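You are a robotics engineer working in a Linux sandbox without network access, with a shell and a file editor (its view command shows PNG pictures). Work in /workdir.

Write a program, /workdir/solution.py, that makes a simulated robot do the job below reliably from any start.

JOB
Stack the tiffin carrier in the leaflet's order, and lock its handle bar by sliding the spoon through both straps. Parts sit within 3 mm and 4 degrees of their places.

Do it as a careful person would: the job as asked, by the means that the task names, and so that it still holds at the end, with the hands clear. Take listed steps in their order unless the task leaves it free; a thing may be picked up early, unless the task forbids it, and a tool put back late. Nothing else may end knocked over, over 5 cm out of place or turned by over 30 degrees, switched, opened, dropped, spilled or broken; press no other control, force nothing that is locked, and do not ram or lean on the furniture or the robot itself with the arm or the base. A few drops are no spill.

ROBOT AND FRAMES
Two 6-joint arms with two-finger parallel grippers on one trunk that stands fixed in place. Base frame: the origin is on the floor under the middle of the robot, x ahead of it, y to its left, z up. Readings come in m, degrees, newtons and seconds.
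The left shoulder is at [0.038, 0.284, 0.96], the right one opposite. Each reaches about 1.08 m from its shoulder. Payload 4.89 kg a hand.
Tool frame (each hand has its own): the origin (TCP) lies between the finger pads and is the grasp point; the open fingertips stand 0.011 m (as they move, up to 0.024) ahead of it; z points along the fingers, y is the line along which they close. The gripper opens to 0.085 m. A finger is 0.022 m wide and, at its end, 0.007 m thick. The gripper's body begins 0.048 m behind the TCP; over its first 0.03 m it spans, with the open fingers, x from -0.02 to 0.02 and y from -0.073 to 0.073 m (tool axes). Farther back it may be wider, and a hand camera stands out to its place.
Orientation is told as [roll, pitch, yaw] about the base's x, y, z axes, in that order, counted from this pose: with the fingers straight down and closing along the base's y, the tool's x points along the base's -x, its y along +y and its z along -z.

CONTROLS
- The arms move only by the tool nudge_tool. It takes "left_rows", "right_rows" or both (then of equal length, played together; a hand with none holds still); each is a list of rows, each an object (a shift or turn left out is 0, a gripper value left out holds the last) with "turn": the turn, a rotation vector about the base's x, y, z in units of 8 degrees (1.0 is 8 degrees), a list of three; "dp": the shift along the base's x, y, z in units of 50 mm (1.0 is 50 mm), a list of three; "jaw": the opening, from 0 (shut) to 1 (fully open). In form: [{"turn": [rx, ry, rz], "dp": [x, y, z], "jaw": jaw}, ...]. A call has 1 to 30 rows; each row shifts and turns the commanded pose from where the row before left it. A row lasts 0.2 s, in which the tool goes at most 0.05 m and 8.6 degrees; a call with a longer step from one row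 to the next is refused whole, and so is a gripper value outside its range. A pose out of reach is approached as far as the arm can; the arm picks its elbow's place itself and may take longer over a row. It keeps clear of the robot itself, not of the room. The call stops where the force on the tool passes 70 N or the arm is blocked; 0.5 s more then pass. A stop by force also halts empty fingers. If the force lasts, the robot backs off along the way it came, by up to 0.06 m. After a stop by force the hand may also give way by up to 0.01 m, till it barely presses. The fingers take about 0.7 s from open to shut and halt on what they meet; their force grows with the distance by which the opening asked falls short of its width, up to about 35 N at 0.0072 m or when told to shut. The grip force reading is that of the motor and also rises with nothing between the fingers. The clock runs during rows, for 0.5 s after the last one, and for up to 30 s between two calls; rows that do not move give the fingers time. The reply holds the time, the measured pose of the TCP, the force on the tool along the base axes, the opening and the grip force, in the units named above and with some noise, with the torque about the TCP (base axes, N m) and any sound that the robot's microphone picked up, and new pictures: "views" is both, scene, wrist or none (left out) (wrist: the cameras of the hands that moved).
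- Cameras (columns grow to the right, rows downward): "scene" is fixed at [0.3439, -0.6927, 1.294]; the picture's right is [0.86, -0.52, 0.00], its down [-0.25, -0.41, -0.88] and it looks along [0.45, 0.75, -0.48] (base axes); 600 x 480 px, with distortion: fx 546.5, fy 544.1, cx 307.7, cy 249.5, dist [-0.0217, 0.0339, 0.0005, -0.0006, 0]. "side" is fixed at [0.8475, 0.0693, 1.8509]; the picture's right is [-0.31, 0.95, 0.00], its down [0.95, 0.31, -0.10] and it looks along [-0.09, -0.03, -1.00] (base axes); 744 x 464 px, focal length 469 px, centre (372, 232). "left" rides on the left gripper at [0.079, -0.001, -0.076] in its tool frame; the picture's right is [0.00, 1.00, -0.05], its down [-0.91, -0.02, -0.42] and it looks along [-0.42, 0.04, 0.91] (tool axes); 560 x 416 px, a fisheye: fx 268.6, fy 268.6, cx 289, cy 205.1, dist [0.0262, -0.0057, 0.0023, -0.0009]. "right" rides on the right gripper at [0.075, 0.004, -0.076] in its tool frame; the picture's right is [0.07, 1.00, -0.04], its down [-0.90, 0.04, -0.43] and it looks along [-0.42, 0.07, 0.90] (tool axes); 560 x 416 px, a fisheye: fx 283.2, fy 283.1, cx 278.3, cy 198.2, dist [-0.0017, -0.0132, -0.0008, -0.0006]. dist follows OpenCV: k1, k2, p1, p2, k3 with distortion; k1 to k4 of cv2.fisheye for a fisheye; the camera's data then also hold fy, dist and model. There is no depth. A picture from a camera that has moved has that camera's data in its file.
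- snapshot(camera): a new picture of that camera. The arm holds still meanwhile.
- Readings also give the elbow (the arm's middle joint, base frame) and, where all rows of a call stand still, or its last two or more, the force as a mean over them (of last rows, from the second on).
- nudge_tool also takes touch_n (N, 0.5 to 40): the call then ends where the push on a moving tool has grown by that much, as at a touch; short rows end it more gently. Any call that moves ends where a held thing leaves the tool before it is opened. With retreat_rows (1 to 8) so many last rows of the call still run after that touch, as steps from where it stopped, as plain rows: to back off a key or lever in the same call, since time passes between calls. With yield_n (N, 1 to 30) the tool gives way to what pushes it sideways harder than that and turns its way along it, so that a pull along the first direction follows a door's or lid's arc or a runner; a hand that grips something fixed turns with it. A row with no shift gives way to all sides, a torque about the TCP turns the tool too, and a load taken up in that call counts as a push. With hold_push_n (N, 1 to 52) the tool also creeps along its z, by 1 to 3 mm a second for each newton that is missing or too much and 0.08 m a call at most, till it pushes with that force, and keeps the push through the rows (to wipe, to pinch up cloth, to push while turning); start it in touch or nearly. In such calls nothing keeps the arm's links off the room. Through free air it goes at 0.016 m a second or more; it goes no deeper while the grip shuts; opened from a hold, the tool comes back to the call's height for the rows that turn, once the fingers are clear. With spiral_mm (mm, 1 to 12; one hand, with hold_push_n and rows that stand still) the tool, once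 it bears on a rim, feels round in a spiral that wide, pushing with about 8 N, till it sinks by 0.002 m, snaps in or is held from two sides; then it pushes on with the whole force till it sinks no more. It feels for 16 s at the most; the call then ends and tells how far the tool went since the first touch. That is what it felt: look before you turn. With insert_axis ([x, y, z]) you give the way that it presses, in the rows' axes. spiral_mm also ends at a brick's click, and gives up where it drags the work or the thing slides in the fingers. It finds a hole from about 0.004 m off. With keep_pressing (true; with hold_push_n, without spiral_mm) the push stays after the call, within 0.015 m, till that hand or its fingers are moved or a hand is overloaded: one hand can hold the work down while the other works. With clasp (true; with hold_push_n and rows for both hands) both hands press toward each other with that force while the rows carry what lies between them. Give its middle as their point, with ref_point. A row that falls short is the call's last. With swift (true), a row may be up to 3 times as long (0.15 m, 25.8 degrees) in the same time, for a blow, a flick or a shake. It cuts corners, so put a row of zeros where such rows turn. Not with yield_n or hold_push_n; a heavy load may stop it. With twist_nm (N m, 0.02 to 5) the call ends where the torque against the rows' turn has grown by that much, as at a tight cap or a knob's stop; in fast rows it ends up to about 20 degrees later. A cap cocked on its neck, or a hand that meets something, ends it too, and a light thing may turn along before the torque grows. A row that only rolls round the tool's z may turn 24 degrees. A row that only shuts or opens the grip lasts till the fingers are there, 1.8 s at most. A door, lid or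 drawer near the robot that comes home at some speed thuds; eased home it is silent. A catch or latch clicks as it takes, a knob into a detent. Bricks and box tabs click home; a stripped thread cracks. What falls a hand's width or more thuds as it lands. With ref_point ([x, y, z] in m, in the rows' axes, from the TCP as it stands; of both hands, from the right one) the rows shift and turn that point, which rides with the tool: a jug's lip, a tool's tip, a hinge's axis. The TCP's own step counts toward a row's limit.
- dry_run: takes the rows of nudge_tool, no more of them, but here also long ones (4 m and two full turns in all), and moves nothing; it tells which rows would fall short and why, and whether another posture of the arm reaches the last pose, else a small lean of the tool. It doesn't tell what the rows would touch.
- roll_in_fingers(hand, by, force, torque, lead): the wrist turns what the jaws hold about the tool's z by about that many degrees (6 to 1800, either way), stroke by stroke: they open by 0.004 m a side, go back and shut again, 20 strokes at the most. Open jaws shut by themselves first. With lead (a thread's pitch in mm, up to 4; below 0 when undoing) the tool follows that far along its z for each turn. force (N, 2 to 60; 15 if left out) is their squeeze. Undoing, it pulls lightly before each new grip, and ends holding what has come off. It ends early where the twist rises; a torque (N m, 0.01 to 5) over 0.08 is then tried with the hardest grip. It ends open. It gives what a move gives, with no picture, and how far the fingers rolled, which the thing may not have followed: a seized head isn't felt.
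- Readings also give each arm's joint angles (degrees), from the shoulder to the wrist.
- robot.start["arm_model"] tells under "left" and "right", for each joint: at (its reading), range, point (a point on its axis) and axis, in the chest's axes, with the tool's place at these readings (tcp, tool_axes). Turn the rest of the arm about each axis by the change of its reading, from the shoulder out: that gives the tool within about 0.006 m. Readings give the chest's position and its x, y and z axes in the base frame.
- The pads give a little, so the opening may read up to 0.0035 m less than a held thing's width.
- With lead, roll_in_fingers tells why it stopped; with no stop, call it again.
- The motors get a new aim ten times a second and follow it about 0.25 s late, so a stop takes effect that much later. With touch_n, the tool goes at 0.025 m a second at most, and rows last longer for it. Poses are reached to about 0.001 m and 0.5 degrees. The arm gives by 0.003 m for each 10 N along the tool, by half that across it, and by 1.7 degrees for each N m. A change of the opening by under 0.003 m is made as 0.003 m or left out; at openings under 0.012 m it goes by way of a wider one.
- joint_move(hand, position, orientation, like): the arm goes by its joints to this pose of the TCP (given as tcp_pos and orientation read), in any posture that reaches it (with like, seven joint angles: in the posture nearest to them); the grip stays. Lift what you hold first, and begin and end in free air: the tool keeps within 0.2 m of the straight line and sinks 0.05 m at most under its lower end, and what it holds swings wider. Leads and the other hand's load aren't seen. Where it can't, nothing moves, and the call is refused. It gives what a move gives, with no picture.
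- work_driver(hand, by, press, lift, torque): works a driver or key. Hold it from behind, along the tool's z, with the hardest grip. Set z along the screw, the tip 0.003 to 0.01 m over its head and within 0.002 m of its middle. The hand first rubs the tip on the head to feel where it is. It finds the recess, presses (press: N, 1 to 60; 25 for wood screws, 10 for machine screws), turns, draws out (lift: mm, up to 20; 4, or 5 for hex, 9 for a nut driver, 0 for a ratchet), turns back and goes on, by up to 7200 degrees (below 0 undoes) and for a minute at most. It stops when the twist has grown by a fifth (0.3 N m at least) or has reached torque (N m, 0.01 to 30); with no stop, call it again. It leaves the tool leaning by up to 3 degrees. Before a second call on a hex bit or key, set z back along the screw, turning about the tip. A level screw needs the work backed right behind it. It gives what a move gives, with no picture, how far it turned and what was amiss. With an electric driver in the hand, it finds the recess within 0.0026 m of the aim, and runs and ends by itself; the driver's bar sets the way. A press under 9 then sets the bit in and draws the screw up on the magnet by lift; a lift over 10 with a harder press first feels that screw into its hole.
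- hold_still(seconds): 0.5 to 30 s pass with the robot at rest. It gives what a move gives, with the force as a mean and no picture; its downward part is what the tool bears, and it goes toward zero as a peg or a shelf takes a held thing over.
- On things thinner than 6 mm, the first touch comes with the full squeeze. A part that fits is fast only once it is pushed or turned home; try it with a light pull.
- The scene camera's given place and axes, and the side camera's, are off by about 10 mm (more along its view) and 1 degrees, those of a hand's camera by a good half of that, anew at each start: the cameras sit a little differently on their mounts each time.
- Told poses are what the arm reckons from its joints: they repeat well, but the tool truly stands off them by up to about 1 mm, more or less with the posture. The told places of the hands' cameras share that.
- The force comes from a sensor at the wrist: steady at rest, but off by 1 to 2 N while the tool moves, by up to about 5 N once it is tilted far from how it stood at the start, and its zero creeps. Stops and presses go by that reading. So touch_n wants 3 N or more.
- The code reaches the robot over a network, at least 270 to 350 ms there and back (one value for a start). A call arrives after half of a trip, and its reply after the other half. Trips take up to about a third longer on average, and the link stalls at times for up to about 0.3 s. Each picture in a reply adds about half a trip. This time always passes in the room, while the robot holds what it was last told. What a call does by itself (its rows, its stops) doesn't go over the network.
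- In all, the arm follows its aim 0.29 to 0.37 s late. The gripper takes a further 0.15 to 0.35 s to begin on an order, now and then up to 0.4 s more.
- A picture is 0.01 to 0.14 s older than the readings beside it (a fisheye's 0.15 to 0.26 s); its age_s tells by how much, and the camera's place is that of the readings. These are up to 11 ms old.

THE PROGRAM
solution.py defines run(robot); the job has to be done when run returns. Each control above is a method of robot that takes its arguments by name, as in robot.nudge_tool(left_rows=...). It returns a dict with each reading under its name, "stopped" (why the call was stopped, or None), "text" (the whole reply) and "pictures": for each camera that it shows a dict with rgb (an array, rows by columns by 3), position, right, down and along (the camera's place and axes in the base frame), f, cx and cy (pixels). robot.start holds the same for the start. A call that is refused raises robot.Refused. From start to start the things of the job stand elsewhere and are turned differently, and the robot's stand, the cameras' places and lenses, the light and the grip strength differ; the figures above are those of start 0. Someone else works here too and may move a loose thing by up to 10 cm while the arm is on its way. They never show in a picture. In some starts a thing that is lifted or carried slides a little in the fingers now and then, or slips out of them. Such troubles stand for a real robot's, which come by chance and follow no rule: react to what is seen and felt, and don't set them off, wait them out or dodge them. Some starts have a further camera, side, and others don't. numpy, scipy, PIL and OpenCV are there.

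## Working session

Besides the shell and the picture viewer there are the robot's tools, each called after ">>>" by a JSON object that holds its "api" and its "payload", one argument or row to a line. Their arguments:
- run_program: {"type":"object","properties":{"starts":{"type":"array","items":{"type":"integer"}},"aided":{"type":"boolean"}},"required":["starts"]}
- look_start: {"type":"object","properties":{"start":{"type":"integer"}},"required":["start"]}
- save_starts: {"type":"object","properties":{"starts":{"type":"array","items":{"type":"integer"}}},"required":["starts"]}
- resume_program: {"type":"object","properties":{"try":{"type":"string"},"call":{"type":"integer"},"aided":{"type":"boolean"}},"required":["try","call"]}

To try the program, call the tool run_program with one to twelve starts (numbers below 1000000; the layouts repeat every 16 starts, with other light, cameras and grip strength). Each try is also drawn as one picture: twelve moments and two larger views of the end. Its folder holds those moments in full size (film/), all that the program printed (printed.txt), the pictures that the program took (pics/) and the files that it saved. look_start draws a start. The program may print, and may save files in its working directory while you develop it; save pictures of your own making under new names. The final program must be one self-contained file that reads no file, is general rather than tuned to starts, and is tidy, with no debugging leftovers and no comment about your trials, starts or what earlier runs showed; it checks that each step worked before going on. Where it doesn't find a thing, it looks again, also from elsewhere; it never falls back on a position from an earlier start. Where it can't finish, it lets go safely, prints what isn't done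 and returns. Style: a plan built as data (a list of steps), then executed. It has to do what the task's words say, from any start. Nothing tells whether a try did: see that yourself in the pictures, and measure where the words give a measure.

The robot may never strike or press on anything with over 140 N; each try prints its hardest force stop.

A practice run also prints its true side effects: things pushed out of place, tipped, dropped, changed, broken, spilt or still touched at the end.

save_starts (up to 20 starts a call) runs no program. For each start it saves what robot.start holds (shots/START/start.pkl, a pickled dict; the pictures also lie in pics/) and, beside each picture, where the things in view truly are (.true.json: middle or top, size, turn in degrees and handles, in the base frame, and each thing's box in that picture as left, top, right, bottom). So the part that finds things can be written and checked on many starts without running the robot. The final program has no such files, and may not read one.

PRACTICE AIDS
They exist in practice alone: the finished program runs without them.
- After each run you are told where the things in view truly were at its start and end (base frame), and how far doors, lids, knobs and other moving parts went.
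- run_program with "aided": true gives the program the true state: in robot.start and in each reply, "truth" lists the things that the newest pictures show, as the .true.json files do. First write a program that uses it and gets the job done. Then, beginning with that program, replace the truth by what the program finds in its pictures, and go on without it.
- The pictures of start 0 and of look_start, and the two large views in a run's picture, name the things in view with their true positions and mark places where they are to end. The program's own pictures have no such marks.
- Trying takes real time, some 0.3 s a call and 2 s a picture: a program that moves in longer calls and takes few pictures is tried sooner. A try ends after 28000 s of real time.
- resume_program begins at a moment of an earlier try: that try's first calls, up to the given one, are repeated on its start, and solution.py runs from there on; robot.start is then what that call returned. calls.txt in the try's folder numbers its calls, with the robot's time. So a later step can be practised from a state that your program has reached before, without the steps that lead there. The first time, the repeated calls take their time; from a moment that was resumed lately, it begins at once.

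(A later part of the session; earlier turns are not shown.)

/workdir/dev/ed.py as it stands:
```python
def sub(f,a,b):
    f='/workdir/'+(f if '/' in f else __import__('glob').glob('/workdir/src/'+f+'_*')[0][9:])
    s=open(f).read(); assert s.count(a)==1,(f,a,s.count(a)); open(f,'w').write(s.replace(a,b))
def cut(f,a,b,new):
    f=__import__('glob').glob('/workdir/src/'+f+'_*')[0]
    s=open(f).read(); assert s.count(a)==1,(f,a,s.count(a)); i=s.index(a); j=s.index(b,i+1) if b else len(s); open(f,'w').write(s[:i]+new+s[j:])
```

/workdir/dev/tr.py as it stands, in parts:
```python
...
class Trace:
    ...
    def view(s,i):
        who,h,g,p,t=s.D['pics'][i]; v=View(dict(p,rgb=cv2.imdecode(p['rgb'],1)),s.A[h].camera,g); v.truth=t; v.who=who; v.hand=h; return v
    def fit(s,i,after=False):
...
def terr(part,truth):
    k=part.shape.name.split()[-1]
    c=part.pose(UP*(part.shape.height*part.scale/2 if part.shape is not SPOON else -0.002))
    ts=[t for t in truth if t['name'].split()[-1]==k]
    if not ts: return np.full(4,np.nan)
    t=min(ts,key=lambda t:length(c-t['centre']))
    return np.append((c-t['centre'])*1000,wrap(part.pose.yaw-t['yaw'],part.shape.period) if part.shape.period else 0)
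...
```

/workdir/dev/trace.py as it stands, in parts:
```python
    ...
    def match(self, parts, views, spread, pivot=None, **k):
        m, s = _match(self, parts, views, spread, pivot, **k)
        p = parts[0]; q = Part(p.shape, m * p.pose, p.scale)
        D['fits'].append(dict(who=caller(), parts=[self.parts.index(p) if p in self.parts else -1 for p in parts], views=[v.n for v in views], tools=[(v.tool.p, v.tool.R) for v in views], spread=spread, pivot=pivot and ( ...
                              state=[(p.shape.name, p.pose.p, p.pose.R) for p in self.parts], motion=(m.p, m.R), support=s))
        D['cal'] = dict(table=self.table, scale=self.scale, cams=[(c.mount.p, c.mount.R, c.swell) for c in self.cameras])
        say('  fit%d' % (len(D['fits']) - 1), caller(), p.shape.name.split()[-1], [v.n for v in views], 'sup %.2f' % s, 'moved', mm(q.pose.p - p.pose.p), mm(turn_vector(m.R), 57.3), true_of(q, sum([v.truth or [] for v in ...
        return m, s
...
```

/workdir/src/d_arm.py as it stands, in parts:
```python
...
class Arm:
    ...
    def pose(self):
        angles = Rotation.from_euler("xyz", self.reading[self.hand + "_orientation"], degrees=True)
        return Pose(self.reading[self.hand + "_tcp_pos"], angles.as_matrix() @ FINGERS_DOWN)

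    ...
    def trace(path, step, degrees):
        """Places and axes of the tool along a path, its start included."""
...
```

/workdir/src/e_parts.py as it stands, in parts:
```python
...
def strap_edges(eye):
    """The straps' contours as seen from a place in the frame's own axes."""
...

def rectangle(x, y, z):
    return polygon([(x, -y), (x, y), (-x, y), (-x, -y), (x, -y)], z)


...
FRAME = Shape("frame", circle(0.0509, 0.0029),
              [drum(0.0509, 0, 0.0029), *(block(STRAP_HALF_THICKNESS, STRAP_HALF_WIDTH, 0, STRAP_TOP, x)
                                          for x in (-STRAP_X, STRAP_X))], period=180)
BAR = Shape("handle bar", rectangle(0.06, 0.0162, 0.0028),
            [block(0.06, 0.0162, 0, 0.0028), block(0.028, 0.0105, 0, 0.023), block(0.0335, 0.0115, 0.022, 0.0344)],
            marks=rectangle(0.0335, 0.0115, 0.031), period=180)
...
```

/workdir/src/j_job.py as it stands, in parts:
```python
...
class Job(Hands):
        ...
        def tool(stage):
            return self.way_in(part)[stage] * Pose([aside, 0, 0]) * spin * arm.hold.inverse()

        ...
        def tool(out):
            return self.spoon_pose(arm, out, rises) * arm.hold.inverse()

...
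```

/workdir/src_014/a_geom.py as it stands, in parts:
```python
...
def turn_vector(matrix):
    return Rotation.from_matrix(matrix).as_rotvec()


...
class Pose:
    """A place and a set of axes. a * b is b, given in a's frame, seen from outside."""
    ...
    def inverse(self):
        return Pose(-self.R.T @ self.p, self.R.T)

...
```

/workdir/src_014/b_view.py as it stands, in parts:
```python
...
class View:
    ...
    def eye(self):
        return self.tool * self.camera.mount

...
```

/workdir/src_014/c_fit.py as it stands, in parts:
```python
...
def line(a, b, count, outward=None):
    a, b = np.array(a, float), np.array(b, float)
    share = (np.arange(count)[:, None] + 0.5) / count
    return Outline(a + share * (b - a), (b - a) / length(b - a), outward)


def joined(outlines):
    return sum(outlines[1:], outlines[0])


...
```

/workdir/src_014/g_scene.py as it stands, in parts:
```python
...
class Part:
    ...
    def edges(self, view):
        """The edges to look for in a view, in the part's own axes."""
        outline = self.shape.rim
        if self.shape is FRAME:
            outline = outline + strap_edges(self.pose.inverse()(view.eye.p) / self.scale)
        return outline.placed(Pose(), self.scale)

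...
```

```bash
cd /workdir && cat dev/t23.py dev/t24.py dev/t26.py dev/t28.py dev/kin.py; ls runs | tail -50; ls runs/016_start48; du -sh runs; df -h . | tail -1
```

```text
from tr import *
ims=[]
for run,ks in eval(sys.argv[1]):
    T=Trace(run)
    for i in ks:
        P,V,f=T.fit(i,True); v=V[0]
        pts=[p.edges(v).placed(p.pose).points for p in P]; pts=[q[~T.S.hidden(v.eye.p,q)&v.shows(v.project(q))] for q in pts]
        ims.append(draw(v,pts,box=eval(sys.argv[2]),zoom=float(sys.argv[3])))
mont(ims,int(sys.argv[4]),'/workdir/dev/m1.png',1.0)
from tr import *
import collections
np.set_printoptions(precision=2)
S=collections.defaultdict(list)
for f in sorted(glob.glob('/workdir/runs/01[24]*/trace.pkl')):
    run=f.split('/')[-2]; T=Trace(run); sc=T.S
    for i,f in enumerate(T.fits):
        if f['support']<0.4 or f['who'] not in('check_pile','follow_pile','is_seated','locate'): continue
        P,V,f=T.fit(i,True); p=P[0]
        if p.shape is SPOON: continue
        e0=terr(p,V[0].truth)
        if not abs(e0[:3]).max()<8: continue
        levels=np.array([0,.0025,.0375,.04,.075,.0775,.1125,.115,.152,.176])*sc.scale+sc.table
        levels=levels[{FRAME:[0],TIER:[0,1,3,5,7],DIVIDER:[0,2,4,6],LID:[0,8],BAR:[0,9]}[p.shape]]
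        z=levels[abs(levels-(p.pose.p[2]-e0[2]/1000)).argmin()]
        if f['who']!='locate' and p.shape is TIER and z==sc.table: z=levels[1]
        p.pose=Pose([*p.pose.p[:2],z],about_z(p.pose.yaw))
        key=(f['who'],p.shape.name[-5:])
        for name,sp in (('fix',(2,2,0,0,0)),('z',(2,2,0.3,0,0)),('ztilt',(2,2,0.3,.25,.25))):
            m,s=sc.match([p],V,sp+(1.5*bool(p.shape.period),),f['pivot'] and Pose(*f['pivot']),tries=2)
            q=Part(p.shape,m*p.pose,p.scale); S[key+(name,)].append(np.append(terr(q,V[0].truth),s))
for k in sorted(S):
    a=np.array(S[k]); print('%-12s %-6s %-6s %3d'%(*k,len(a)),'mean',a.mean(0),'sd',a.std(0)[:4])
from tr import *
np.set_printoptions(precision=1)
def pitch(p): return np.degrees(np.arcsin(p.pose.R[2,0]))
for f in sorted(glob.glob('/workdir/runs/01[24]*/trace.pkl')):
    run=f.split('/')[-2]; T=Trace(run); sc=T.S; n=0
    for i,f in enumerate(T.fits):
        if f['state'][f['parts'][0]][0]!='spoon' or f['support']<0.4: continue
        P,V,f=T.fit(i,True); p=P[0]; V=[T.view(k) for k in f['views']]
        tr=sum([v.truth for v in V],[]); e=terr(p,tr); n+=1
        if n>5+3*('45' in run): break
        t=[t for t in tr if t['name'].endswith('spoon')][0]
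        p.pose=Pose(p.pose.p-e[:3]/1000,about_z(p.pose.yaw))
        if len(V)==1:
            m,s=sc.match([p],V,(3,2,1.5,0,0 if f['who']=='locate' else 3,1),p.pose,tries=4); p.pose=m*p.pose
            print(run,f['who'],'sup %.2f'%s,terr(p,tr),'pitch %.1f/%d'%(pitch(p),t['tilt']),'lift %.1f'%((t['centre'][2]+0.002-sc.table)/sc.scale*1e3))
        else:
            V=V[1:]; out=''
            for q in sc.parts:
                if q is not p: e=terr(q,tr); q.pose=Pose(q.pose.p-np.nan_to_num(e[:3])/1000,about_z(q.pose.yaw))
            for q in sc.all(BAR)+sc.all(LID):
                m,s=sc.match([q],V,(0,2,1.5,0,0,0),tries=6); out+=' %s %.2f %s'%(q.label[-3:],s,terr(Part(q.shape,m*q.pose,q.scale),tr)[1:3])
            m,s=sc.match([p],V,(3,0,3,0,3,0),p.pose,tries=12); p.pose=m*p.pose
            print(run,'side sup %.2f'%s,terr(p,tr)[1:3],'pitch %.1f/%d'%(pitch(p),t['tilt']),out)
from tr import *
np.set_printoptions(precision=1)
R=[]
for f in sorted(glob.glob('/workdir/runs/01[246]*/trace.pkl')):
    run=f.split('/')[-2]; T=Trace(run); sc=T.S
    for i,f in enumerate(T.fits):
        if f['state'][f['parts'][0]][0]=='handle bar' and f['who']=='check_hold' and T.fits[i-1]['who']=='locate':
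            P,V,f=T.fit(i); p=P[0]; v=V[0]; eye=p.pose.inverse()(v.eye.p); s=np.sign(eye[0]); out=[]
            for x,z in ((0.06,0.0028),(0.0522,0.0028),(0.047,0.0028),(0.0332,0.0237),(-0.0323,0.0338)):
                L=line([s*x,-0.008,z],[s*x,0.008,z],12).placed(Pose(),p.scale)
                ft=Fit(lambda q:[(v,L.placed(p.pose*Pose([s*q[0],0,0])),None,0)],[0.003],reach=4)
                out.append(ft.x[0]*1000)
            out=np.array(out); out[1:]-=out[0]; R.append(out); print(run,out,end=' | '); break
print(); print(np.median(R,0),np.std(R,0))
T=Trace('016_start51'); S=T.S
V=[T.view(i) for i in range(12)]
S.calibrate(V,S.calibrate_roughly(V)); np.set_printoptions(precision=3); print(S.table,S.scale)
for sh in NEEDED: print(sh.name,[(round(float(s),2),p.pose.p[:2]) for s,p in S.candidates(sh,V)])
"kinematic dry test of the planner: perception replaced by truth"
from load import *
import time
class Bot:
    class Refused(Exception): pass
    def __init__(s,start):
        s.start=start; s.r=dict(start); s.t=0; s.calls=0
        s.P={h:Pose(start[h+'_tcp_pos'],Rotation.from_euler('xyz',start[h+'_orientation'],degrees=True).as_matrix()@FINGERS_DOWN) for h in HANDS}
    def snapshot(s,camera): return s.start
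    def nudge_tool(s,**k):
        h='left' if 'left_rows' in k else 'right'; s.r=dict(s.r,stopped=None); a=s.job.arms[HANDS.index(h)]; s.t+=0.85; s.calls+=1
        for r in k[h+'_rows']:
            s.t+=0.2
            s.P[h]=s.P[h].nudged(np.r_[np.array(r.get('dp',[0,0,0]))*.05,np.radians(r.get('turn',[0,0,0]))*8])
            if 'jaw' in r: s.r[h+'_finger_gap']=max(r['jaw']*.085,s.w)
            sp=a.body(s.P[h].p[None],s.P[h].R[None],np.zeros((0,4)))[2][0]
            if sp<-0.003: s.ev.append('REACH%.3f'%sp)
        s.r[h+'_tcp_pos']=s.P[h].p; s.r[h+'_orientation']=Rotation.from_matrix(s.P[h].R@FINGERS_DOWN).as_euler('xyz',degrees=True)
        return s.r
KIND={'tier':TIER,'plate':DIVIDER,'lid':LID,'frame':FRAME,'bar':BAR,'spoon':SPOON}
def trial(n,jitter=None):
    d=pickle.load(open(sorted(glob.glob(f'/workdir/runs/*_start{n}/data.pkl'))[0],'rb')); T=d['truth']
    b=Bot(d['start']); b.w=0; b.ev=[]; J=b.job=Job(b); S=J.scene
    fr=[t for t in T if 'frame' in t['name']][0]; S.table=fr['foot_top_z'][0]; S.scale=fr['size'][2]/.1953
    for t in T:
        k=t['name'].split()[-1]
        if k in KIND: S.parts.append(Part(KIND[k],Pose([*t['centre'][:2],S.table+(0.0235 if k=='spoon' else 0)],about_z(t['yaw'] if KIND[k].period else 0)),S.scale)); S.parts[-1].label=t['name']
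        if k=='leaflet':
            L=Leaflet.__new__(Leaflet); L.scale=t['size'][0]/.421; L.pose=Pose([*t['centre'][:2],S.table],about_z(t['yaw']))*Pose([0,-t['size'][1]/2,0],turn([np.radians(60.4),0,0]))
    J.tiers=sorted(S.all(TIER),key=lambda p:'tlgc'.index(p.label[0]))
    J.planner=Planner(J.arms,S,L)
    if jitter is not None:
        g=np.random.default_rng(jitter*100+n); g.shuffle(J.tiers)
        for p in S.parts*2:
            old=p.pose; p.pose=Pose(old.p+flat(g.normal(size=3))*0.025,about_z(g.uniform(0,360) if p.shape.period else 0))
            if J.planner.crowding(p,p.pose.p[None],0.008).any() or not 0.63<p.pose.p[0]<(0.93 if p.shape is FRAME else 0.97): p.pose=old
        J.planner=Planner(J.arms,S,L)
    S.match=lambda *a,**k:(Pose(),1.0)
    class FV: tool=Pose(); camera=None
    outs=iter([0.033,0.033,0.015]); ms=J.measure_spoon
    J.measure_spoon=lambda:(ms(),next(outs))[1]
    for a in J.arms: a.look=lambda:FV()
    take=J.take
    def tk(part,arm,grip,spin):
        b.w=grip.width if not grip.tight else 0; b.ev.append('%s%s%s'%(part.shape.name[0],arm.hand[0].upper(),grip.lean or '')+('e' if part.shape is FRAME and grip.width>0.01 else '')); take(part,arm,grip,spin); b.w=0
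    J.take=tk
    lift=J.lift
    def lf(arm): b.ev[-1]+='^'; lift(arm)
    J.lift=lf
    t0=time.time(); J.park(*J.arms)
    for name,f,*a in PLAN[1:]:
        try:
            f(J,*a)
        except Trouble as e: b.ev.append('FAIL %s: %s'%(name,e)); break
    print(n-32,J.frame.pose.p[:2],' '.join(b.ev),'| %d calls %.0f s cpu %.0f'%(b.calls,b.t,time.time()-t0),flush=True)
    return J
if __name__=='__main__':
    for j in eval(sys.argv[2]) if len(sys.argv)>2 else [None]:
        for n in eval(sys.argv[1]): trial(n+32,j)
002_start0
003_start0
004_start0
005_start0
006_start0
007_start0
008_start0
009_start32
009_start33
010_start34
010_start35
010_start36
010_start37
010_start38
010_start39
010_start40
011_start41
011_start42
011_start43
011_start44
011_start45
011_start46
011_start47
012_start32
012_start33
012_start34
012_start35
012_start37
012_start45
013_start34
014_start32
014_start33
014_start35
014_start38
014_start42
014_start45
014_start46
015_start32
016_start48
016_start49
016_start50
016_start51
016_start52
016_start53
016_start54
016_start55
calls.txt
film
film.png
log.txt
pics
printed.txt
solution.py
trace.pkl
2.0G	runs
/dev/vda        252G  4.0G   78G   5% /
```

```bash
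cd /workdir/dev && for r in 48 49 50 52 53 54 55; do echo "== $r"; awk '/stack handle bar/{f=1} /thread_spoon/{f=0} f' ../runs/016_start$r/log.txt | sed -E 's/\[-?0.0 -?0.0 -?0.0\] //g; s/ +/ /g; s/check_//; s/moved //; s/ F \[.*//' | grep -v follow_pile | cut -c1-150 | head -24; done
```

```text
== 48
 505 stack handle bar
 505 take handle bar left lean0 
 513 fit59 locate bar [59] sup 0.94 [-1.0 -0.3 0.0] [0.0 0.0 -0.4] err [-0.5 -0.3 -0.6] yaw -0.4 tilt 0.0/0
 519 lower False [-0.4 0.0 -0.5]
 522 open_to 24.7
 525 fit60 hold bar [60] sup 0.68 [-0.4 0.1 -0.0] [-0.3 -0.0 0.0] err [-0.1 -0.1 0.0] yaw -0.5 tilt 0.7/0
 530 fit61 hold bar [61] sup 0.58 [0.5 1.3 3.1] [2.2 -0.0 -0.1] err [0.1 0.2 3.7] yaw -0.0 tilt 2.3/1
 547 lower True [0.2 0.3 4.4]
 551 lower True [0.1 -0.3 4.3]
 556 fit63 hold bar [62] sup 0.58 [0.5 0.2 0.5] [0.7 -0.0 -0.0] err [0.6 -0.1 3.5] yaw -0.5 tilt 0.6/2
 568 settle [-0.4 -0.4 -0.1]
 575 lower True [-0.9 0.5 5.0]
 579 lower True [-0.2 -0.1 4.8]
 584 fit65 hold bar [63] sup 0.57 [-0.3 0.1 0.2] [-0.1 -0.0 -0.0] err [0.8 0.3 3.7] yaw 0.0 tilt 0.3/3
 599 lower True [0.1 -0.2 25.0]
 603 fit67 hold bar [64] sup 0.55 [0.4 -0.1 0.8] [0.8 -0.0 -0.1] err [0.6 0.1 5.0] yaw -0.5 tilt 0.6/2
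 608 settle [-0.6 0.2 -0.4]
 622 lower True [0.0 0.2 6.0]
 626 lower True [-0.3 -0.3 5.8]
 631 fit69 hold bar [65] sup 0.57 [-0.5 -0.5 -1.0] [-0.8 -0.0 0.0] err [-0.1 0.6 3.9] yaw 0.4 tilt 1.1/3
 636 settle [0.6 -0.3 -0.2]
 647 lower True [-0.5 -0.1 29.2]
 652 fit71 hold bar [66] sup 0.56 [0.6 1.2 0.3] [-0.2 -0.0 -0.1] err [0.9 0.9 8.4] yaw -0.6 tilt 0.4/2
 657 settle [0.5 1.0 0.8]
== 49
 510 stack handle bar
 510 take handle bar left lean0 
 519 fit61 locate bar [61] sup 0.95 [0.7 1.4 0.0] [0.0 0.0 -0.2] err [0.2 0.9 0.3] yaw -0.2 tilt 0.0/0
 524 lower False [-0.4 0.2 -0.4]
 528 open_to 25.0
 530 fit62 hold bar [62] sup 0.65 [0.7 0.0 -1.0] [-0.1 -0.4 -0.0] err [0.3 0.1 -0.6] yaw -0.4 tilt 0.2/0
 537 fit63 hold bar [63] sup 0.55 [0.1 0.7 2.4] [0.4 0.0 -0.1] err [-0.2 0.7 2.1] yaw -0.4 tilt 0.3/0
 542 settle [-0.4 -0.1 0.6]
 557 lower True [0.3 -0.2 1.8]
 557 let_go left
 564 fit66 is_seated bar [64] sup 0.69 [-1.0 -0.7 -0.7] [0.7 -0.5 -0.3] err [-1.3 -0.1 -1.1] yaw -0.5 tilt 0.8/0
 564 is_seated True [-1.0 -0.7 -0.7]
== 50
 583 stack handle bar
 583 take handle bar left lean0 
 590 fit60 locate bar [72] sup 0.93 [-0.1 1.6 0.0] [0.0 0.0 -0.4] err [0.9 0.1 0.2] yaw -0.4 tilt 0.0/0
 596 lower False [0.3 -0.2 0.1]
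 600 open_to 24.8
 602 fit61 hold bar [73] sup 0.75 [-0.0 0.7 -0.4] [0.1 -0.2 -0.0] err [1.0 -0.7 0.1] yaw -0.3 tilt 0.2/0
 610 fit62 hold bar [74] sup 0.51 [0.9 2.6 -0.0] [5.7 0.1 0.1] err [1.1 -0.6 2.7] yaw 0.3 tilt 5.3/1
 624 lower True [0.1 0.4 27.7]
 628 fit64 hold bar [75] sup 0.47 [0.1 0.2 -0.8] [0.6 -0.0 -0.0] err [1.4 -0.7 1.4] yaw 0.2 tilt 0.5/6
 633 settle [-0.5 -0.0 0.5]
 642 settle [-0.6 0.2 0.1]
 645 lower True [-0.1 -0.1 27.6]
 649 fit66 hold bar [76] sup 0.46 [0.1 -0.2 0.2] [0.0 -0.0 -0.1] err [1.6 -1.0 1.7] yaw -0.5 tilt 0.0/7
 654 settle [0.5 -0.1 -0.3]
 663 settle [-0.0 0.4 -0.5]
 670 lower True [-0.1 0.6 3.6]
 674 lower True [0.2 -0.3 3.9]
 680 fit68 hold bar [77] sup 0.48 [-0.2 0.3 -0.2] [0.3 -0.0 -0.0] err [1.2 -0.8 1.8] yaw 0.0 tilt 0.5/7
 693 lower True [0.1 0.1 28.1]
 698 fit70 hold bar [78] sup 0.48 [0.6 1.5 -0.8] [3.8 -0.0 0.0] err [1.6 -0.3 0.5] yaw -0.2 tilt 3.9/7
 704 move TOUCH [-18.3 0.2 0.5]
 707 fit72 hold bar [79] sup 0.37 [-0.4 -1.8 -2.2] [-0.6 -0.0 0.0] err [1.8 -1.1 -1.6] yaw 0.3 tilt 0.9/11
 719 lower True [-0.0 0.3 28.0]
 723 TROUBLE stack the handle bar does not go into its seat
== 52
 511 stack handle bar
 511 take handle bar left lean0 
 519 fit59 locate bar [59] sup 0.93 [-0.2 0.3 0.0] [0.0 0.0 -0.3] err [0.8 -0.2 -0.9] yaw -0.3 tilt 0.0/0
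 525 lower False [-0.1 -0.2 -0.3]
 528 open_to 24.8
 530 fit60 hold bar [60] sup 0.72 [0.4 -0.0 0.5] [-0.0 -0.8 -0.1] err [0.8 -0.4 0.0] yaw -0.5 tilt 0.7/0
 536 fit61 hold bar [61] sup 0.48 [0.7 0.8 4.6] [1.1 -0.0 -0.0] err [0.6 -0.3 5.3] yaw 0.0 tilt 0.9/1
 541 settle [0.9 -0.2 -0.3]
 550 settle [-0.1 0.4 -0.3]
 558 lower True [-0.3 -0.3 4.9]
 562 lower True [-0.4 -0.0 4.7]
 567 fit63 hold bar [62] sup 0.47 [0.2 0.4 2.6] [0.8 0.0 -0.1] err [1.2 0.0 6.5] yaw -0.6 tilt 1.1/0
 582 lower True [-0.0 0.3 7.8]
 587 fit65 hold bar [63] sup 0.52 [0.0 0.1 0.1] [-1.4 -0.0 -0.1] err [0.4 0.8 7.3] yaw 0.1 tilt 1.4/1
 602 lower True [-0.1 -0.2 7.5]
 608 fit67 hold bar [64] sup 0.49 [0.3 0.5 1.9] [0.9 0.0 -0.0] err [0.5 0.4 8.9] yaw 0.0 tilt 0.9/0
 616 move TOUCH [-20.7 0.1 -0.5]
 619 fit69 hold bar [65] sup 0.52 [-0.3 -0.6 0.2] [-0.8 -0.0 -0.0] err [0.7 1.2 9.3] yaw -0.0 tilt 0.7/0
 634 lower True [0.1 -0.1 9.6]
 639 fit71 hold bar [66] sup 0.66 [-0.9 -1.2 -6.2] [-3.5 -0.0 0.1] err [-0.0 0.7 3.7] yaw -0.4 tilt 3.5/0
 639 TROUBLE stack the frame is not where it was
 639 recover
 651 lower True [-0.3 -0.3 6.8]
 651 let_go left
== 53
 501 stack handle bar
 501 take handle bar left lean0 
 509 fit59 locate bar [59] sup 0.83 [-0.3 -0.4 0.0] [0.0 0.0 -0.2] err [0.2 0.1 -1.6] yaw -0.2 tilt 0.0/0
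 515 lower False [-0.3 -0.6 -0.1]
 518 open_to 26.0
 521 fit60 hold bar [60] sup 0.60 [-0.3 0.3 0.8] [-0.2 -0.2 -0.1] err [0.7 -0.1 0.1] yaw -0.6 tilt 0.2/0
 529 fit61 hold bar [61] sup 0.64 [0.1 -0.5 -2.0] [-2.4 0.0 -0.0] err [-0.1 0.1 2.0] yaw 0.3 tilt 2.3/0
 541 settle [0.6 -0.3 0.4]
 548 lower True [0.3 0.4 1.6]
 548 let_go left
 555 fit64 is_seated bar [62] sup 0.68 [-0.5 0.1 -0.5] [-0.1 -1.4 0.1] err [-1.2 -0.1 -0.5] yaw -0.7 tilt 1.4/0
 555 is_seated True [-0.5 0.1 -0.5]
== 54
 537 stack handle bar
 537 take handle bar left lean0 
 544 fit61 locate bar [61] sup 0.83 [0.9 -2.1 0.0] [0.0 0.0 0.3] err [0.4 -0.1 -0.1] yaw -0.7 tilt 0.0/0
 550 lower False [0.4 -0.2 -0.3]
 553 open_to 24.8
 556 fit62 hold bar [62] sup 0.76 [-0.1 0.2 -1.4] [-0.0 -0.3 -0.0] err [0.7 0.7 -1.0] yaw 0.5 tilt 0.4/0
 563 fit63 hold bar [63] sup 0.59 [-1.2 -1.5 -3.3] [-2.2 -0.1 -0.0] err [-1.1 -1.0 -4.1] yaw -0.1 tilt 2.1/1
 581 lower True [0.2 0.1 17.0]
 586 fit65 hold bar [64] sup 0.58 [-0.0 -0.2 -0.1] [-0.2 -0.0 -0.0] err [-1.3 -1.0 -4.7] yaw 0.4 tilt 0.1/3
 600 lower True [-0.2 -0.4 17.8]
 605 fit67 hold bar [65] sup 0.56 [-0.2 0.2 -0.4] [-0.3 -0.0 -0.0] err [-1.3 -1.1 -4.7] yaw -0.1 tilt 0.2/3
 617 settle [0.9 0.5 -0.5]
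 622 lower True [-0.9 -0.1 17.6]
 627 fit69 hold bar [66] sup 0.57 [0.1 0.0 0.1] [0.7 0.0 0.0] err [-1.4 -1.5 -5.0] yaw 0.3 tilt 0.9/3
 632 settle [-0.5 -0.2 -0.1]
 647 lower True [-0.3 0.4 7.1]
 652 fit71 hold bar [67] sup 0.56 [-0.2 0.1 0.4] [0.1 0.0 -0.0] err [-1.0 -1.5 -4.9] yaw 0.4 tilt 0.4/3
 657 settle [-0.2 0.8 0.2]
 666 settle [-0.4 0.2 0.6]
 671 lower True [-0.8 -0.2 17.2]
 676 fit73 hold bar [68] sup 0.60 [0.2 -0.1 -0.3] [-0.1 -0.0 -0.0] err [-1.4 -1.7 -5.1] yaw -0.6 tilt 0.3/2
 688 settle [0.2 -0.5 -0.3]
 695 lower True [-0.8 0.4 -1.9]
 695 let_go left
== 55
 462 stack handle bar
 462 take handle bar left lean0 
 469 fit57 locate bar [57] sup 0.94 [1.5 0.2 0.0] [0.0 0.0 -1.4] err [-0.5 -0.3 -0.7] yaw 0.6 tilt 0.0/0
 474 lower False [0.3 0.0 0.1]
 477 open_to 25.5
 480 fit58 hold bar [58] sup 0.76 [0.0 -0.3 -0.4] [-0.6 -0.1 -0.0] err [0.5 0.4 -0.7] yaw -0.4 tilt 0.6/0
 486 fit59 hold bar [59] sup 0.57 [0.3 0.9 1.0] [1.5 0.2 -0.1] err [0.5 0.0 0.5] yaw -0.1 tilt 1.4/1
 501 lower True [-0.0 0.4 1.3]
 501 let_go left
 507 fit62 is_seated bar [60] sup 0.74 [-0.9 -0.1 0.3] [1.1 -1.3 0.5] err [-1.7 -0.3 -0.6] yaw 0.6 tilt 1.7/0
 507 is_seated True [-0.9 -0.1 0.3]
```

```bash
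cd /workdir/dev && python t23.py "[('016_start48',(60,61)),('016_start52',(60,61)),('016_start50',(61,62))]" "[170,120,400,416]" 2.0 3
```

```text
(no output)
```

View /workdir/dev/m1.png

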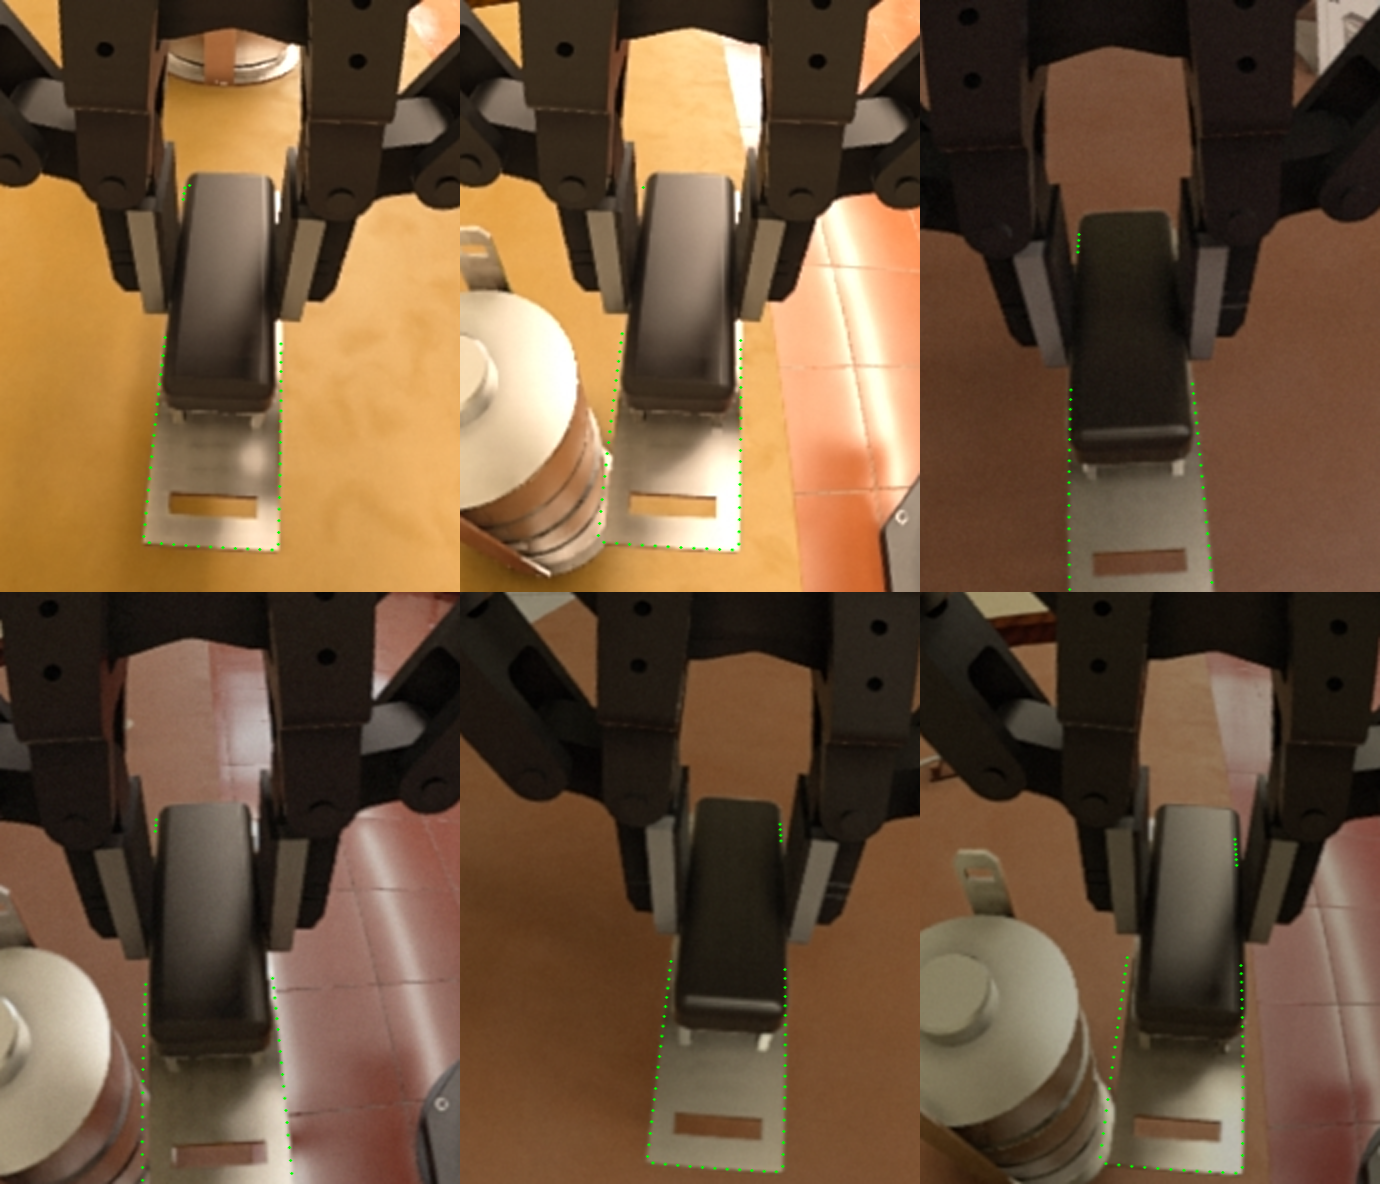

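```bash
cd /workdir && cp -r src src_016 && cd dev && python - <<'E'
from ed import *
sub('e','''def rectangle(x, y, z):''','''def bar_edges(eye):
    """The edges across the handle bar that show from above one of its ends: the slot's and the grip's."""
    end = np.sign(eye[0])
    return joined([line([end * x, -0.008, z], [end * x, 0.008, z], 10)
                   for x, z in ((0.0524, 0.0028), (0.0467, 0.0028), (0.0337, 0.0237), (-0.0317, 0.0338))])


def rectangle(x, y, z):''')
sub('g','''        outline = self.shape.rim
        if self.shape is FRAME:
            outline = outline + strap_edges(self.pose.inverse()(view.eye.p) / self.scale)
''','''        outline, eye = self.shape.rim, self.pose.inverse()(view.eye.p) / self.scale
        if self.shape is FRAME:
            outline += strap_edges(eye)
        if self.shape is BAR and abs(eye[1]) < 0.03 < abs(eye[0]):
            outline += bar_edges(eye)
''')
E
cat > t30.py <<'E'
from tr import *
np.set_printoptions(precision=1)
for f in sorted(glob.glob('/workdir/runs/01[246]*/trace.pkl')):
    run=f.split('/')[-2]; T=Trace(run); sc=T.S; hold=None; n=0
    for i,f in enumerate(T.fits):
        if f['state'][f['parts'][0]][0]=='handle bar' and f['who']=='check_hold':
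            P,V,f=T.fit(i); p=P[0]; v=V[0]
            if T.fits[i-1]['who']=='locate': hold=v.tool.inverse()*p.pose; n=0
            n+=1
            if n>int(sys.argv[2]): continue
            p.pose=v.tool*hold
            piv=Pose(*f['pivot'])
            m0,s0=sc.match([p],V,(0.01,0,0,0,0,0),piv,tries=1)
            m,s=sc.match([p],V,eval(sys.argv[1]),piv,tries=24)
            d=(piv.inverse()*m*piv); q=Part(p.shape,m*p.pose,p.scale)
            t=[t for t in v.truth if t['name'].endswith('bar')]
            print(run,i,'%.2f %.2f'%(s0,s),d.p*1000,turn_vector(d.R)*57.3,'err0',terr(p,v.truth)[:3],'err',terr(q,v.truth)[:3],'tilt %.1f/%s'%(q.pose.tilt,t and t[0]['tilt']))
E
python t30.py "(3,0.3,3,0.2,3,0.2)" 3
```

```text
014_start32 61 0.63 0.73 [-0.3  0.2  1.2] [-0.1  0.   0.1] err0 [0.4 0.4 1.3] err [0.6 0.1 0.2] tilt 0.3/0
014_start32 62 0.48 0.55 [-0.3  0.1  1.2] [-0.   0.   0.1] err0 [0.3 0.7 1.1] err [ 0.4  0.4 -0.1] tilt 3.1/3
014_start33 64 0.38 0.83 [1.2 0.1 0.5] [-0.  -0.4  0. ] err0 [ 1.1 -0.3  0.5] err [ 0.1 -0.  -0. ] tilt 0.3/0
014_start33 65 0.24 0.56 [ 1.4  0.  -0.1] [-0.  -0.5 -0. ] err0 [-0.1 -1.4  0.7] err [-0.1 -0.1  0.8] tilt 0.1/0
014_start33 67 0.23 0.55 [ 1.4  0.1 -0.1] [-0.  -0.6  0. ] err0 [-0.5 -1.2  0.9] err [-0.4  0.1  1. ] tilt 1.0/1
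014_start42 64 0.73 0.87 [ 0.4  0.2 -0. ] [-0.  -0.2  0.1] err0 [0.6 0.9 1.7] err [0.4 0.5 1.8] tilt 0.2/0
014_start42 65 0.47 0.56 [ 0.6  0.1 -0.6] [-0.  -0.5  0. ] err0 [-0.  -0.8  0.9] err [ 0.1 -0.3  1.5] tilt 0.7/1
014_start42 70 0.54 0.57 [ 0.1 -0.1 -0. ] [ 0.  -0.8 -0. ] err0 [0.1 0.3 2. ] err [0.1 0.3 2.1] tilt 1.5/0
014_start42 71 0.52 0.55 [ 0.1 -0.1  0.1] [ 0.  -0.7 -0.1] err0 [1.  0.2 1.5] err [0.9 0.2 1.4] tilt 0.9/2
014_start42 73 0.49 0.52 [ 0.1 -0.1  0.1] [ 0.  -0.7 -0.1] err0 [0.4 0.2 1.5] err [0.4 0.2 1.4] tilt 1.2/2
014_start42 84 0.63 0.81 [-0.   0.4 -0.5] [-0.1 -0.4  0.2] err0 [ 0.5 -0.1  0.9] err [ 0.9 -0.2  1.5] tilt 0.5/0
014_start42 85 0.48 0.55 [-0.2  0.2 -0.1] [-0.  -0.3  0.1] err0 [-0.1  0.6  0.8] err [0.1 0.4 1. ] tilt 0.5/1
014_start45 67 0.76 0.86 [-0.2  0.1  0.3] [-0.  -0.6  0. ] err0 [ 0.2 -0.   1.2] err [0.5 0.2 0.9] tilt 0.4/0
014_start45 68 0.47 0.53 [-0.4  0.   0.8] [-0.  -0.2  0. ] err0 [-0.1  0.6  1.1] err [-0.   0.1  0.4] tilt 0.7/1
014_start46 74 0.83 0.88 [ 0.2 -0.2 -0.6] [ 0. -0.  0.] err0 [-0.5 -0.2 -0.6] err [-0.7 -0.4  0. ] tilt 0.3/0
014_start46 75 0.62 0.64 [-0.1 -0.1 -0. ] [ 0.   0.4 -0.1] err0 [-0.3  0.5 -0.5] err [-0.4  0.5 -0.5] tilt 0.1/0
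014_start46 77 0.59 0.62 [-0.1 -0.1  0.1] [ 0.   0.4 -0.1] err0 [ 0.1  0.2 -0.5] err [-0.1  0.2 -0.6] tilt 2.7/3
014_start46 88 0.59 0.84 [ 0.2 -0.1  1. ] [ 0.   0.2 -0. ] err0 [-0.4  0.1  1.4] err [-0.6  0.3  0.5] tilt 0.3/0
014_start46 89 0.46 0.63 [ 0.7 -0.1 -0.6] [ 0.  -0.8 -0.1] err0 [-0.3 -0.   1.4] err [-0.4  0.5  2. ] tilt 0.4/0
014_start46 91 0.45 0.64 [ 0.7 -0.1 -0.6] [ 0.  -0.7 -0.1] err0 [-0.1  0.1  0.6] err [-0.2  0.7  1.2] tilt 0.3/1
014_start46 102 0.63 0.87 [-0.8 -0.   0.8] [0. 0. 0.] err0 [-0.7  0.7  0.7] err [-0.7 -0.1 -0.1] tilt 0.2/0
014_start46 103 0.43 0.64 [-0.2 -0.  -0.8] [ 0.  -0.9  0. ] err0 [-0.6  1.1  0.1] err [-0.6  0.7  1. ] tilt 0.8/0
014_start46 105 0.41 0.62 [-0.3  0.  -0.7] [ 0.  -0.9 -0. ] err0 [-0.4  0.5  1. ] err [-0.4  0.1  1.7] tilt 1.5/2
016_start48 60 0.67 0.78 [ 0.2 -0.3  0.1] [ 0.1 -0.3 -0.1] err0 [ 0.3 -0.2  0.1] err [-0.  -0.1 -0.1] tilt 0.7/0
016_start48 61 0.57 0.66 [ 0.2 -0.3  0.1] [ 0.1 -0.1 -0.1] err0 [ 0.  -0.4  0.4] err [-0.3 -0.3  0.3] tilt 0.4/1
016_start48 63 0.56 0.65 [ 0.2 -0.3  0.2] [ 0.1 -0.1 -0.1] err0 [ 0.4 -1.  -0.3] err [ 0.1 -0.9 -0.5] tilt 2.1/2
016_start48 74 0.63 0.77 [-0.5 -0.2  0.6] [ 0.  -0.4 -0. ] err0 [-0.   0.2  1.1] err [-0.2 -0.4  0.4] tilt 0.5/0
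016_start48 75 0.57 0.70 [-0.5 -0.2  0.5] [ 0.  -0.5 -0. ] err0 [-0.3  0.7  0.5] err [-0.4  0.2 -0. ] tilt 0.4/1
016_start49 62 0.60 0.76 [-0.6  0.1  1.3] [-0.  -0.5  0. ] err0 [-0.2  0.1  0.4] err [ 0.4  0.1 -0.8] tilt 0.3/0
016_start49 63 0.56 0.68 [-0.5 -0.1  1.3] [ 0.  -0.5  0. ] err0 [-0.5  0.8  1. ] err [-0.5  0.2 -0.2] tilt 0.3/0
016_start50 61 0.64 0.84 [-0.1  0.5  0.1] [-0.1 -0.7  0.1] err0 [ 1.1 -1.4  0.5] err [ 1.1 -0.8  0.4] tilt 0.4/0
016_start50 62 0.33 0.60 [-0.4  0.3  3.4] [-0.1 -0.5  0.1] err0 [-0.7 -0.8  2.9] err [-0.4 -1.4 -0.4] tilt 0.7/1
016_start50 64 0.32 0.52 [-0.2  0.3  2.6] [-0.1 -1.2  0.1] err0 [-0.4 -0.6  2.7] err [-0.1 -1.2  0.1] tilt 6.9/6
016_start50 75 0.50 0.74 [-0.9  0.2  0.8] [-0.   0.2  0.1] err0 [ 0.4 -0.7  0.2] err [ 0.6 -1.6 -0.6] tilt 0.2/0
016_start50 76 0.38 0.54 [-1.   0.2  0.9] [-0.  -0.1  0.1] err0 [-0.5 -0.5  0.2] err [-0.4 -1.6 -0.7] tilt 3.4/3
016_start52 60 0.77 0.82 [ 0.2 -0.  -0.6] [-0.  -0.4  0.1] err0 [ 0.6 -0.4 -0.5] err [ 0.6 -0.4  0.1] tilt 0.3/0
016_start52 61 0.47 0.53 [ 0.2 -0.1 -0.8] [ 0.  -0.6  0. ] err0 [ 0.1 -0.6 -0. ] err [-0.  -0.5  0.8] tilt 0.4/1
016_start52 63 0.47 0.53 [ 0.2 -0.1 -0.8] [ 0.  -0.5  0. ] err0 [ 0.5 -0.6 -0.8] err [ 0.4 -0.5  0. ] tilt 0.4/0
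016_start52 74 0.59 0.80 [ 0.6 -0.1 -0.1] [ 0.  -0.2  0. ] err0 [-0.3 -0.7  0.3] err [-0.5 -0.2  0.3] tilt 0.2/0
016_start52 75 0.61 0.84 [ 0.6 -0.1  0.2] [ 0.  -0.4  0. ] err0 [ 1.  -0.1  0.7] err [ 0.6 -0.3  0.5] tilt 0.9/1
016_start52 78 0.76 0.85 [ 0.2 -0.2  0.2] [ 0.  -0.3 -0. ] err0 [0.7 0.3 1. ] err [0.6 0.1 0.8] tilt 0.3/0
016_start52 79 0.53 0.57 [ 0.2 -0.2  0.1] [ 0.  -0.3 -0. ] err0 [ 0.2 -0.7  0.3] err [-0.  -0.6  0.2] tilt 0.3/1
016_start53 60 0.48 0.70 [ 0.8  0.  -1. ] [-0.  -0.2  0.1] err0 [ 1.  -0.5 -0.8] err [0.5 0.  0.3] tilt 0.1/0
016_start53 61 0.32 0.73 [ 0.7 -0.1  2.5] [ 0.  -0.9  0.1] err0 [-0.  -0.7  3.2] err [-0.1 -0.2  0.7] tilt 0.6/0
016_start54 62 0.36 0.84 [1.2 0.2 0.2] [-0.  -0.1  0.1] err0 [0.9 0.4 0.2] err [-0.2  0.7  0. ] tilt 0.1/0
016_start54 63 0.28 0.61 [0.9 0.1 0.8] [-0.   0.3  0.1] err0 [-0.3 -0.6  0.4] err [-0.3  0.4 -0.3] tilt 0.8/1
016_start54 65 0.29 0.67 [ 1.6 -0.1  0.3] [ 0.  -2.3  0. ] err0 [-0.5 -0.7  0.5] err [-0.7  0.5  0.3] tilt 0.4/3
016_start55 58 0.81 0.82 [-0.1 -0.   0.2] [ 0.  -0.2  0. ] err0 [ 0.5  0.5 -0.3] err [ 0.5  0.4 -0.5] tilt 0.2/0
016_start55 59 0.68 0.70 [ 0.3  0.1 -0.9] [-0.  -0.6  0.1] err0 [ 0.3 -0.1 -0. ] err [0.4 0.1 0.8] tilt 0.1/1
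```

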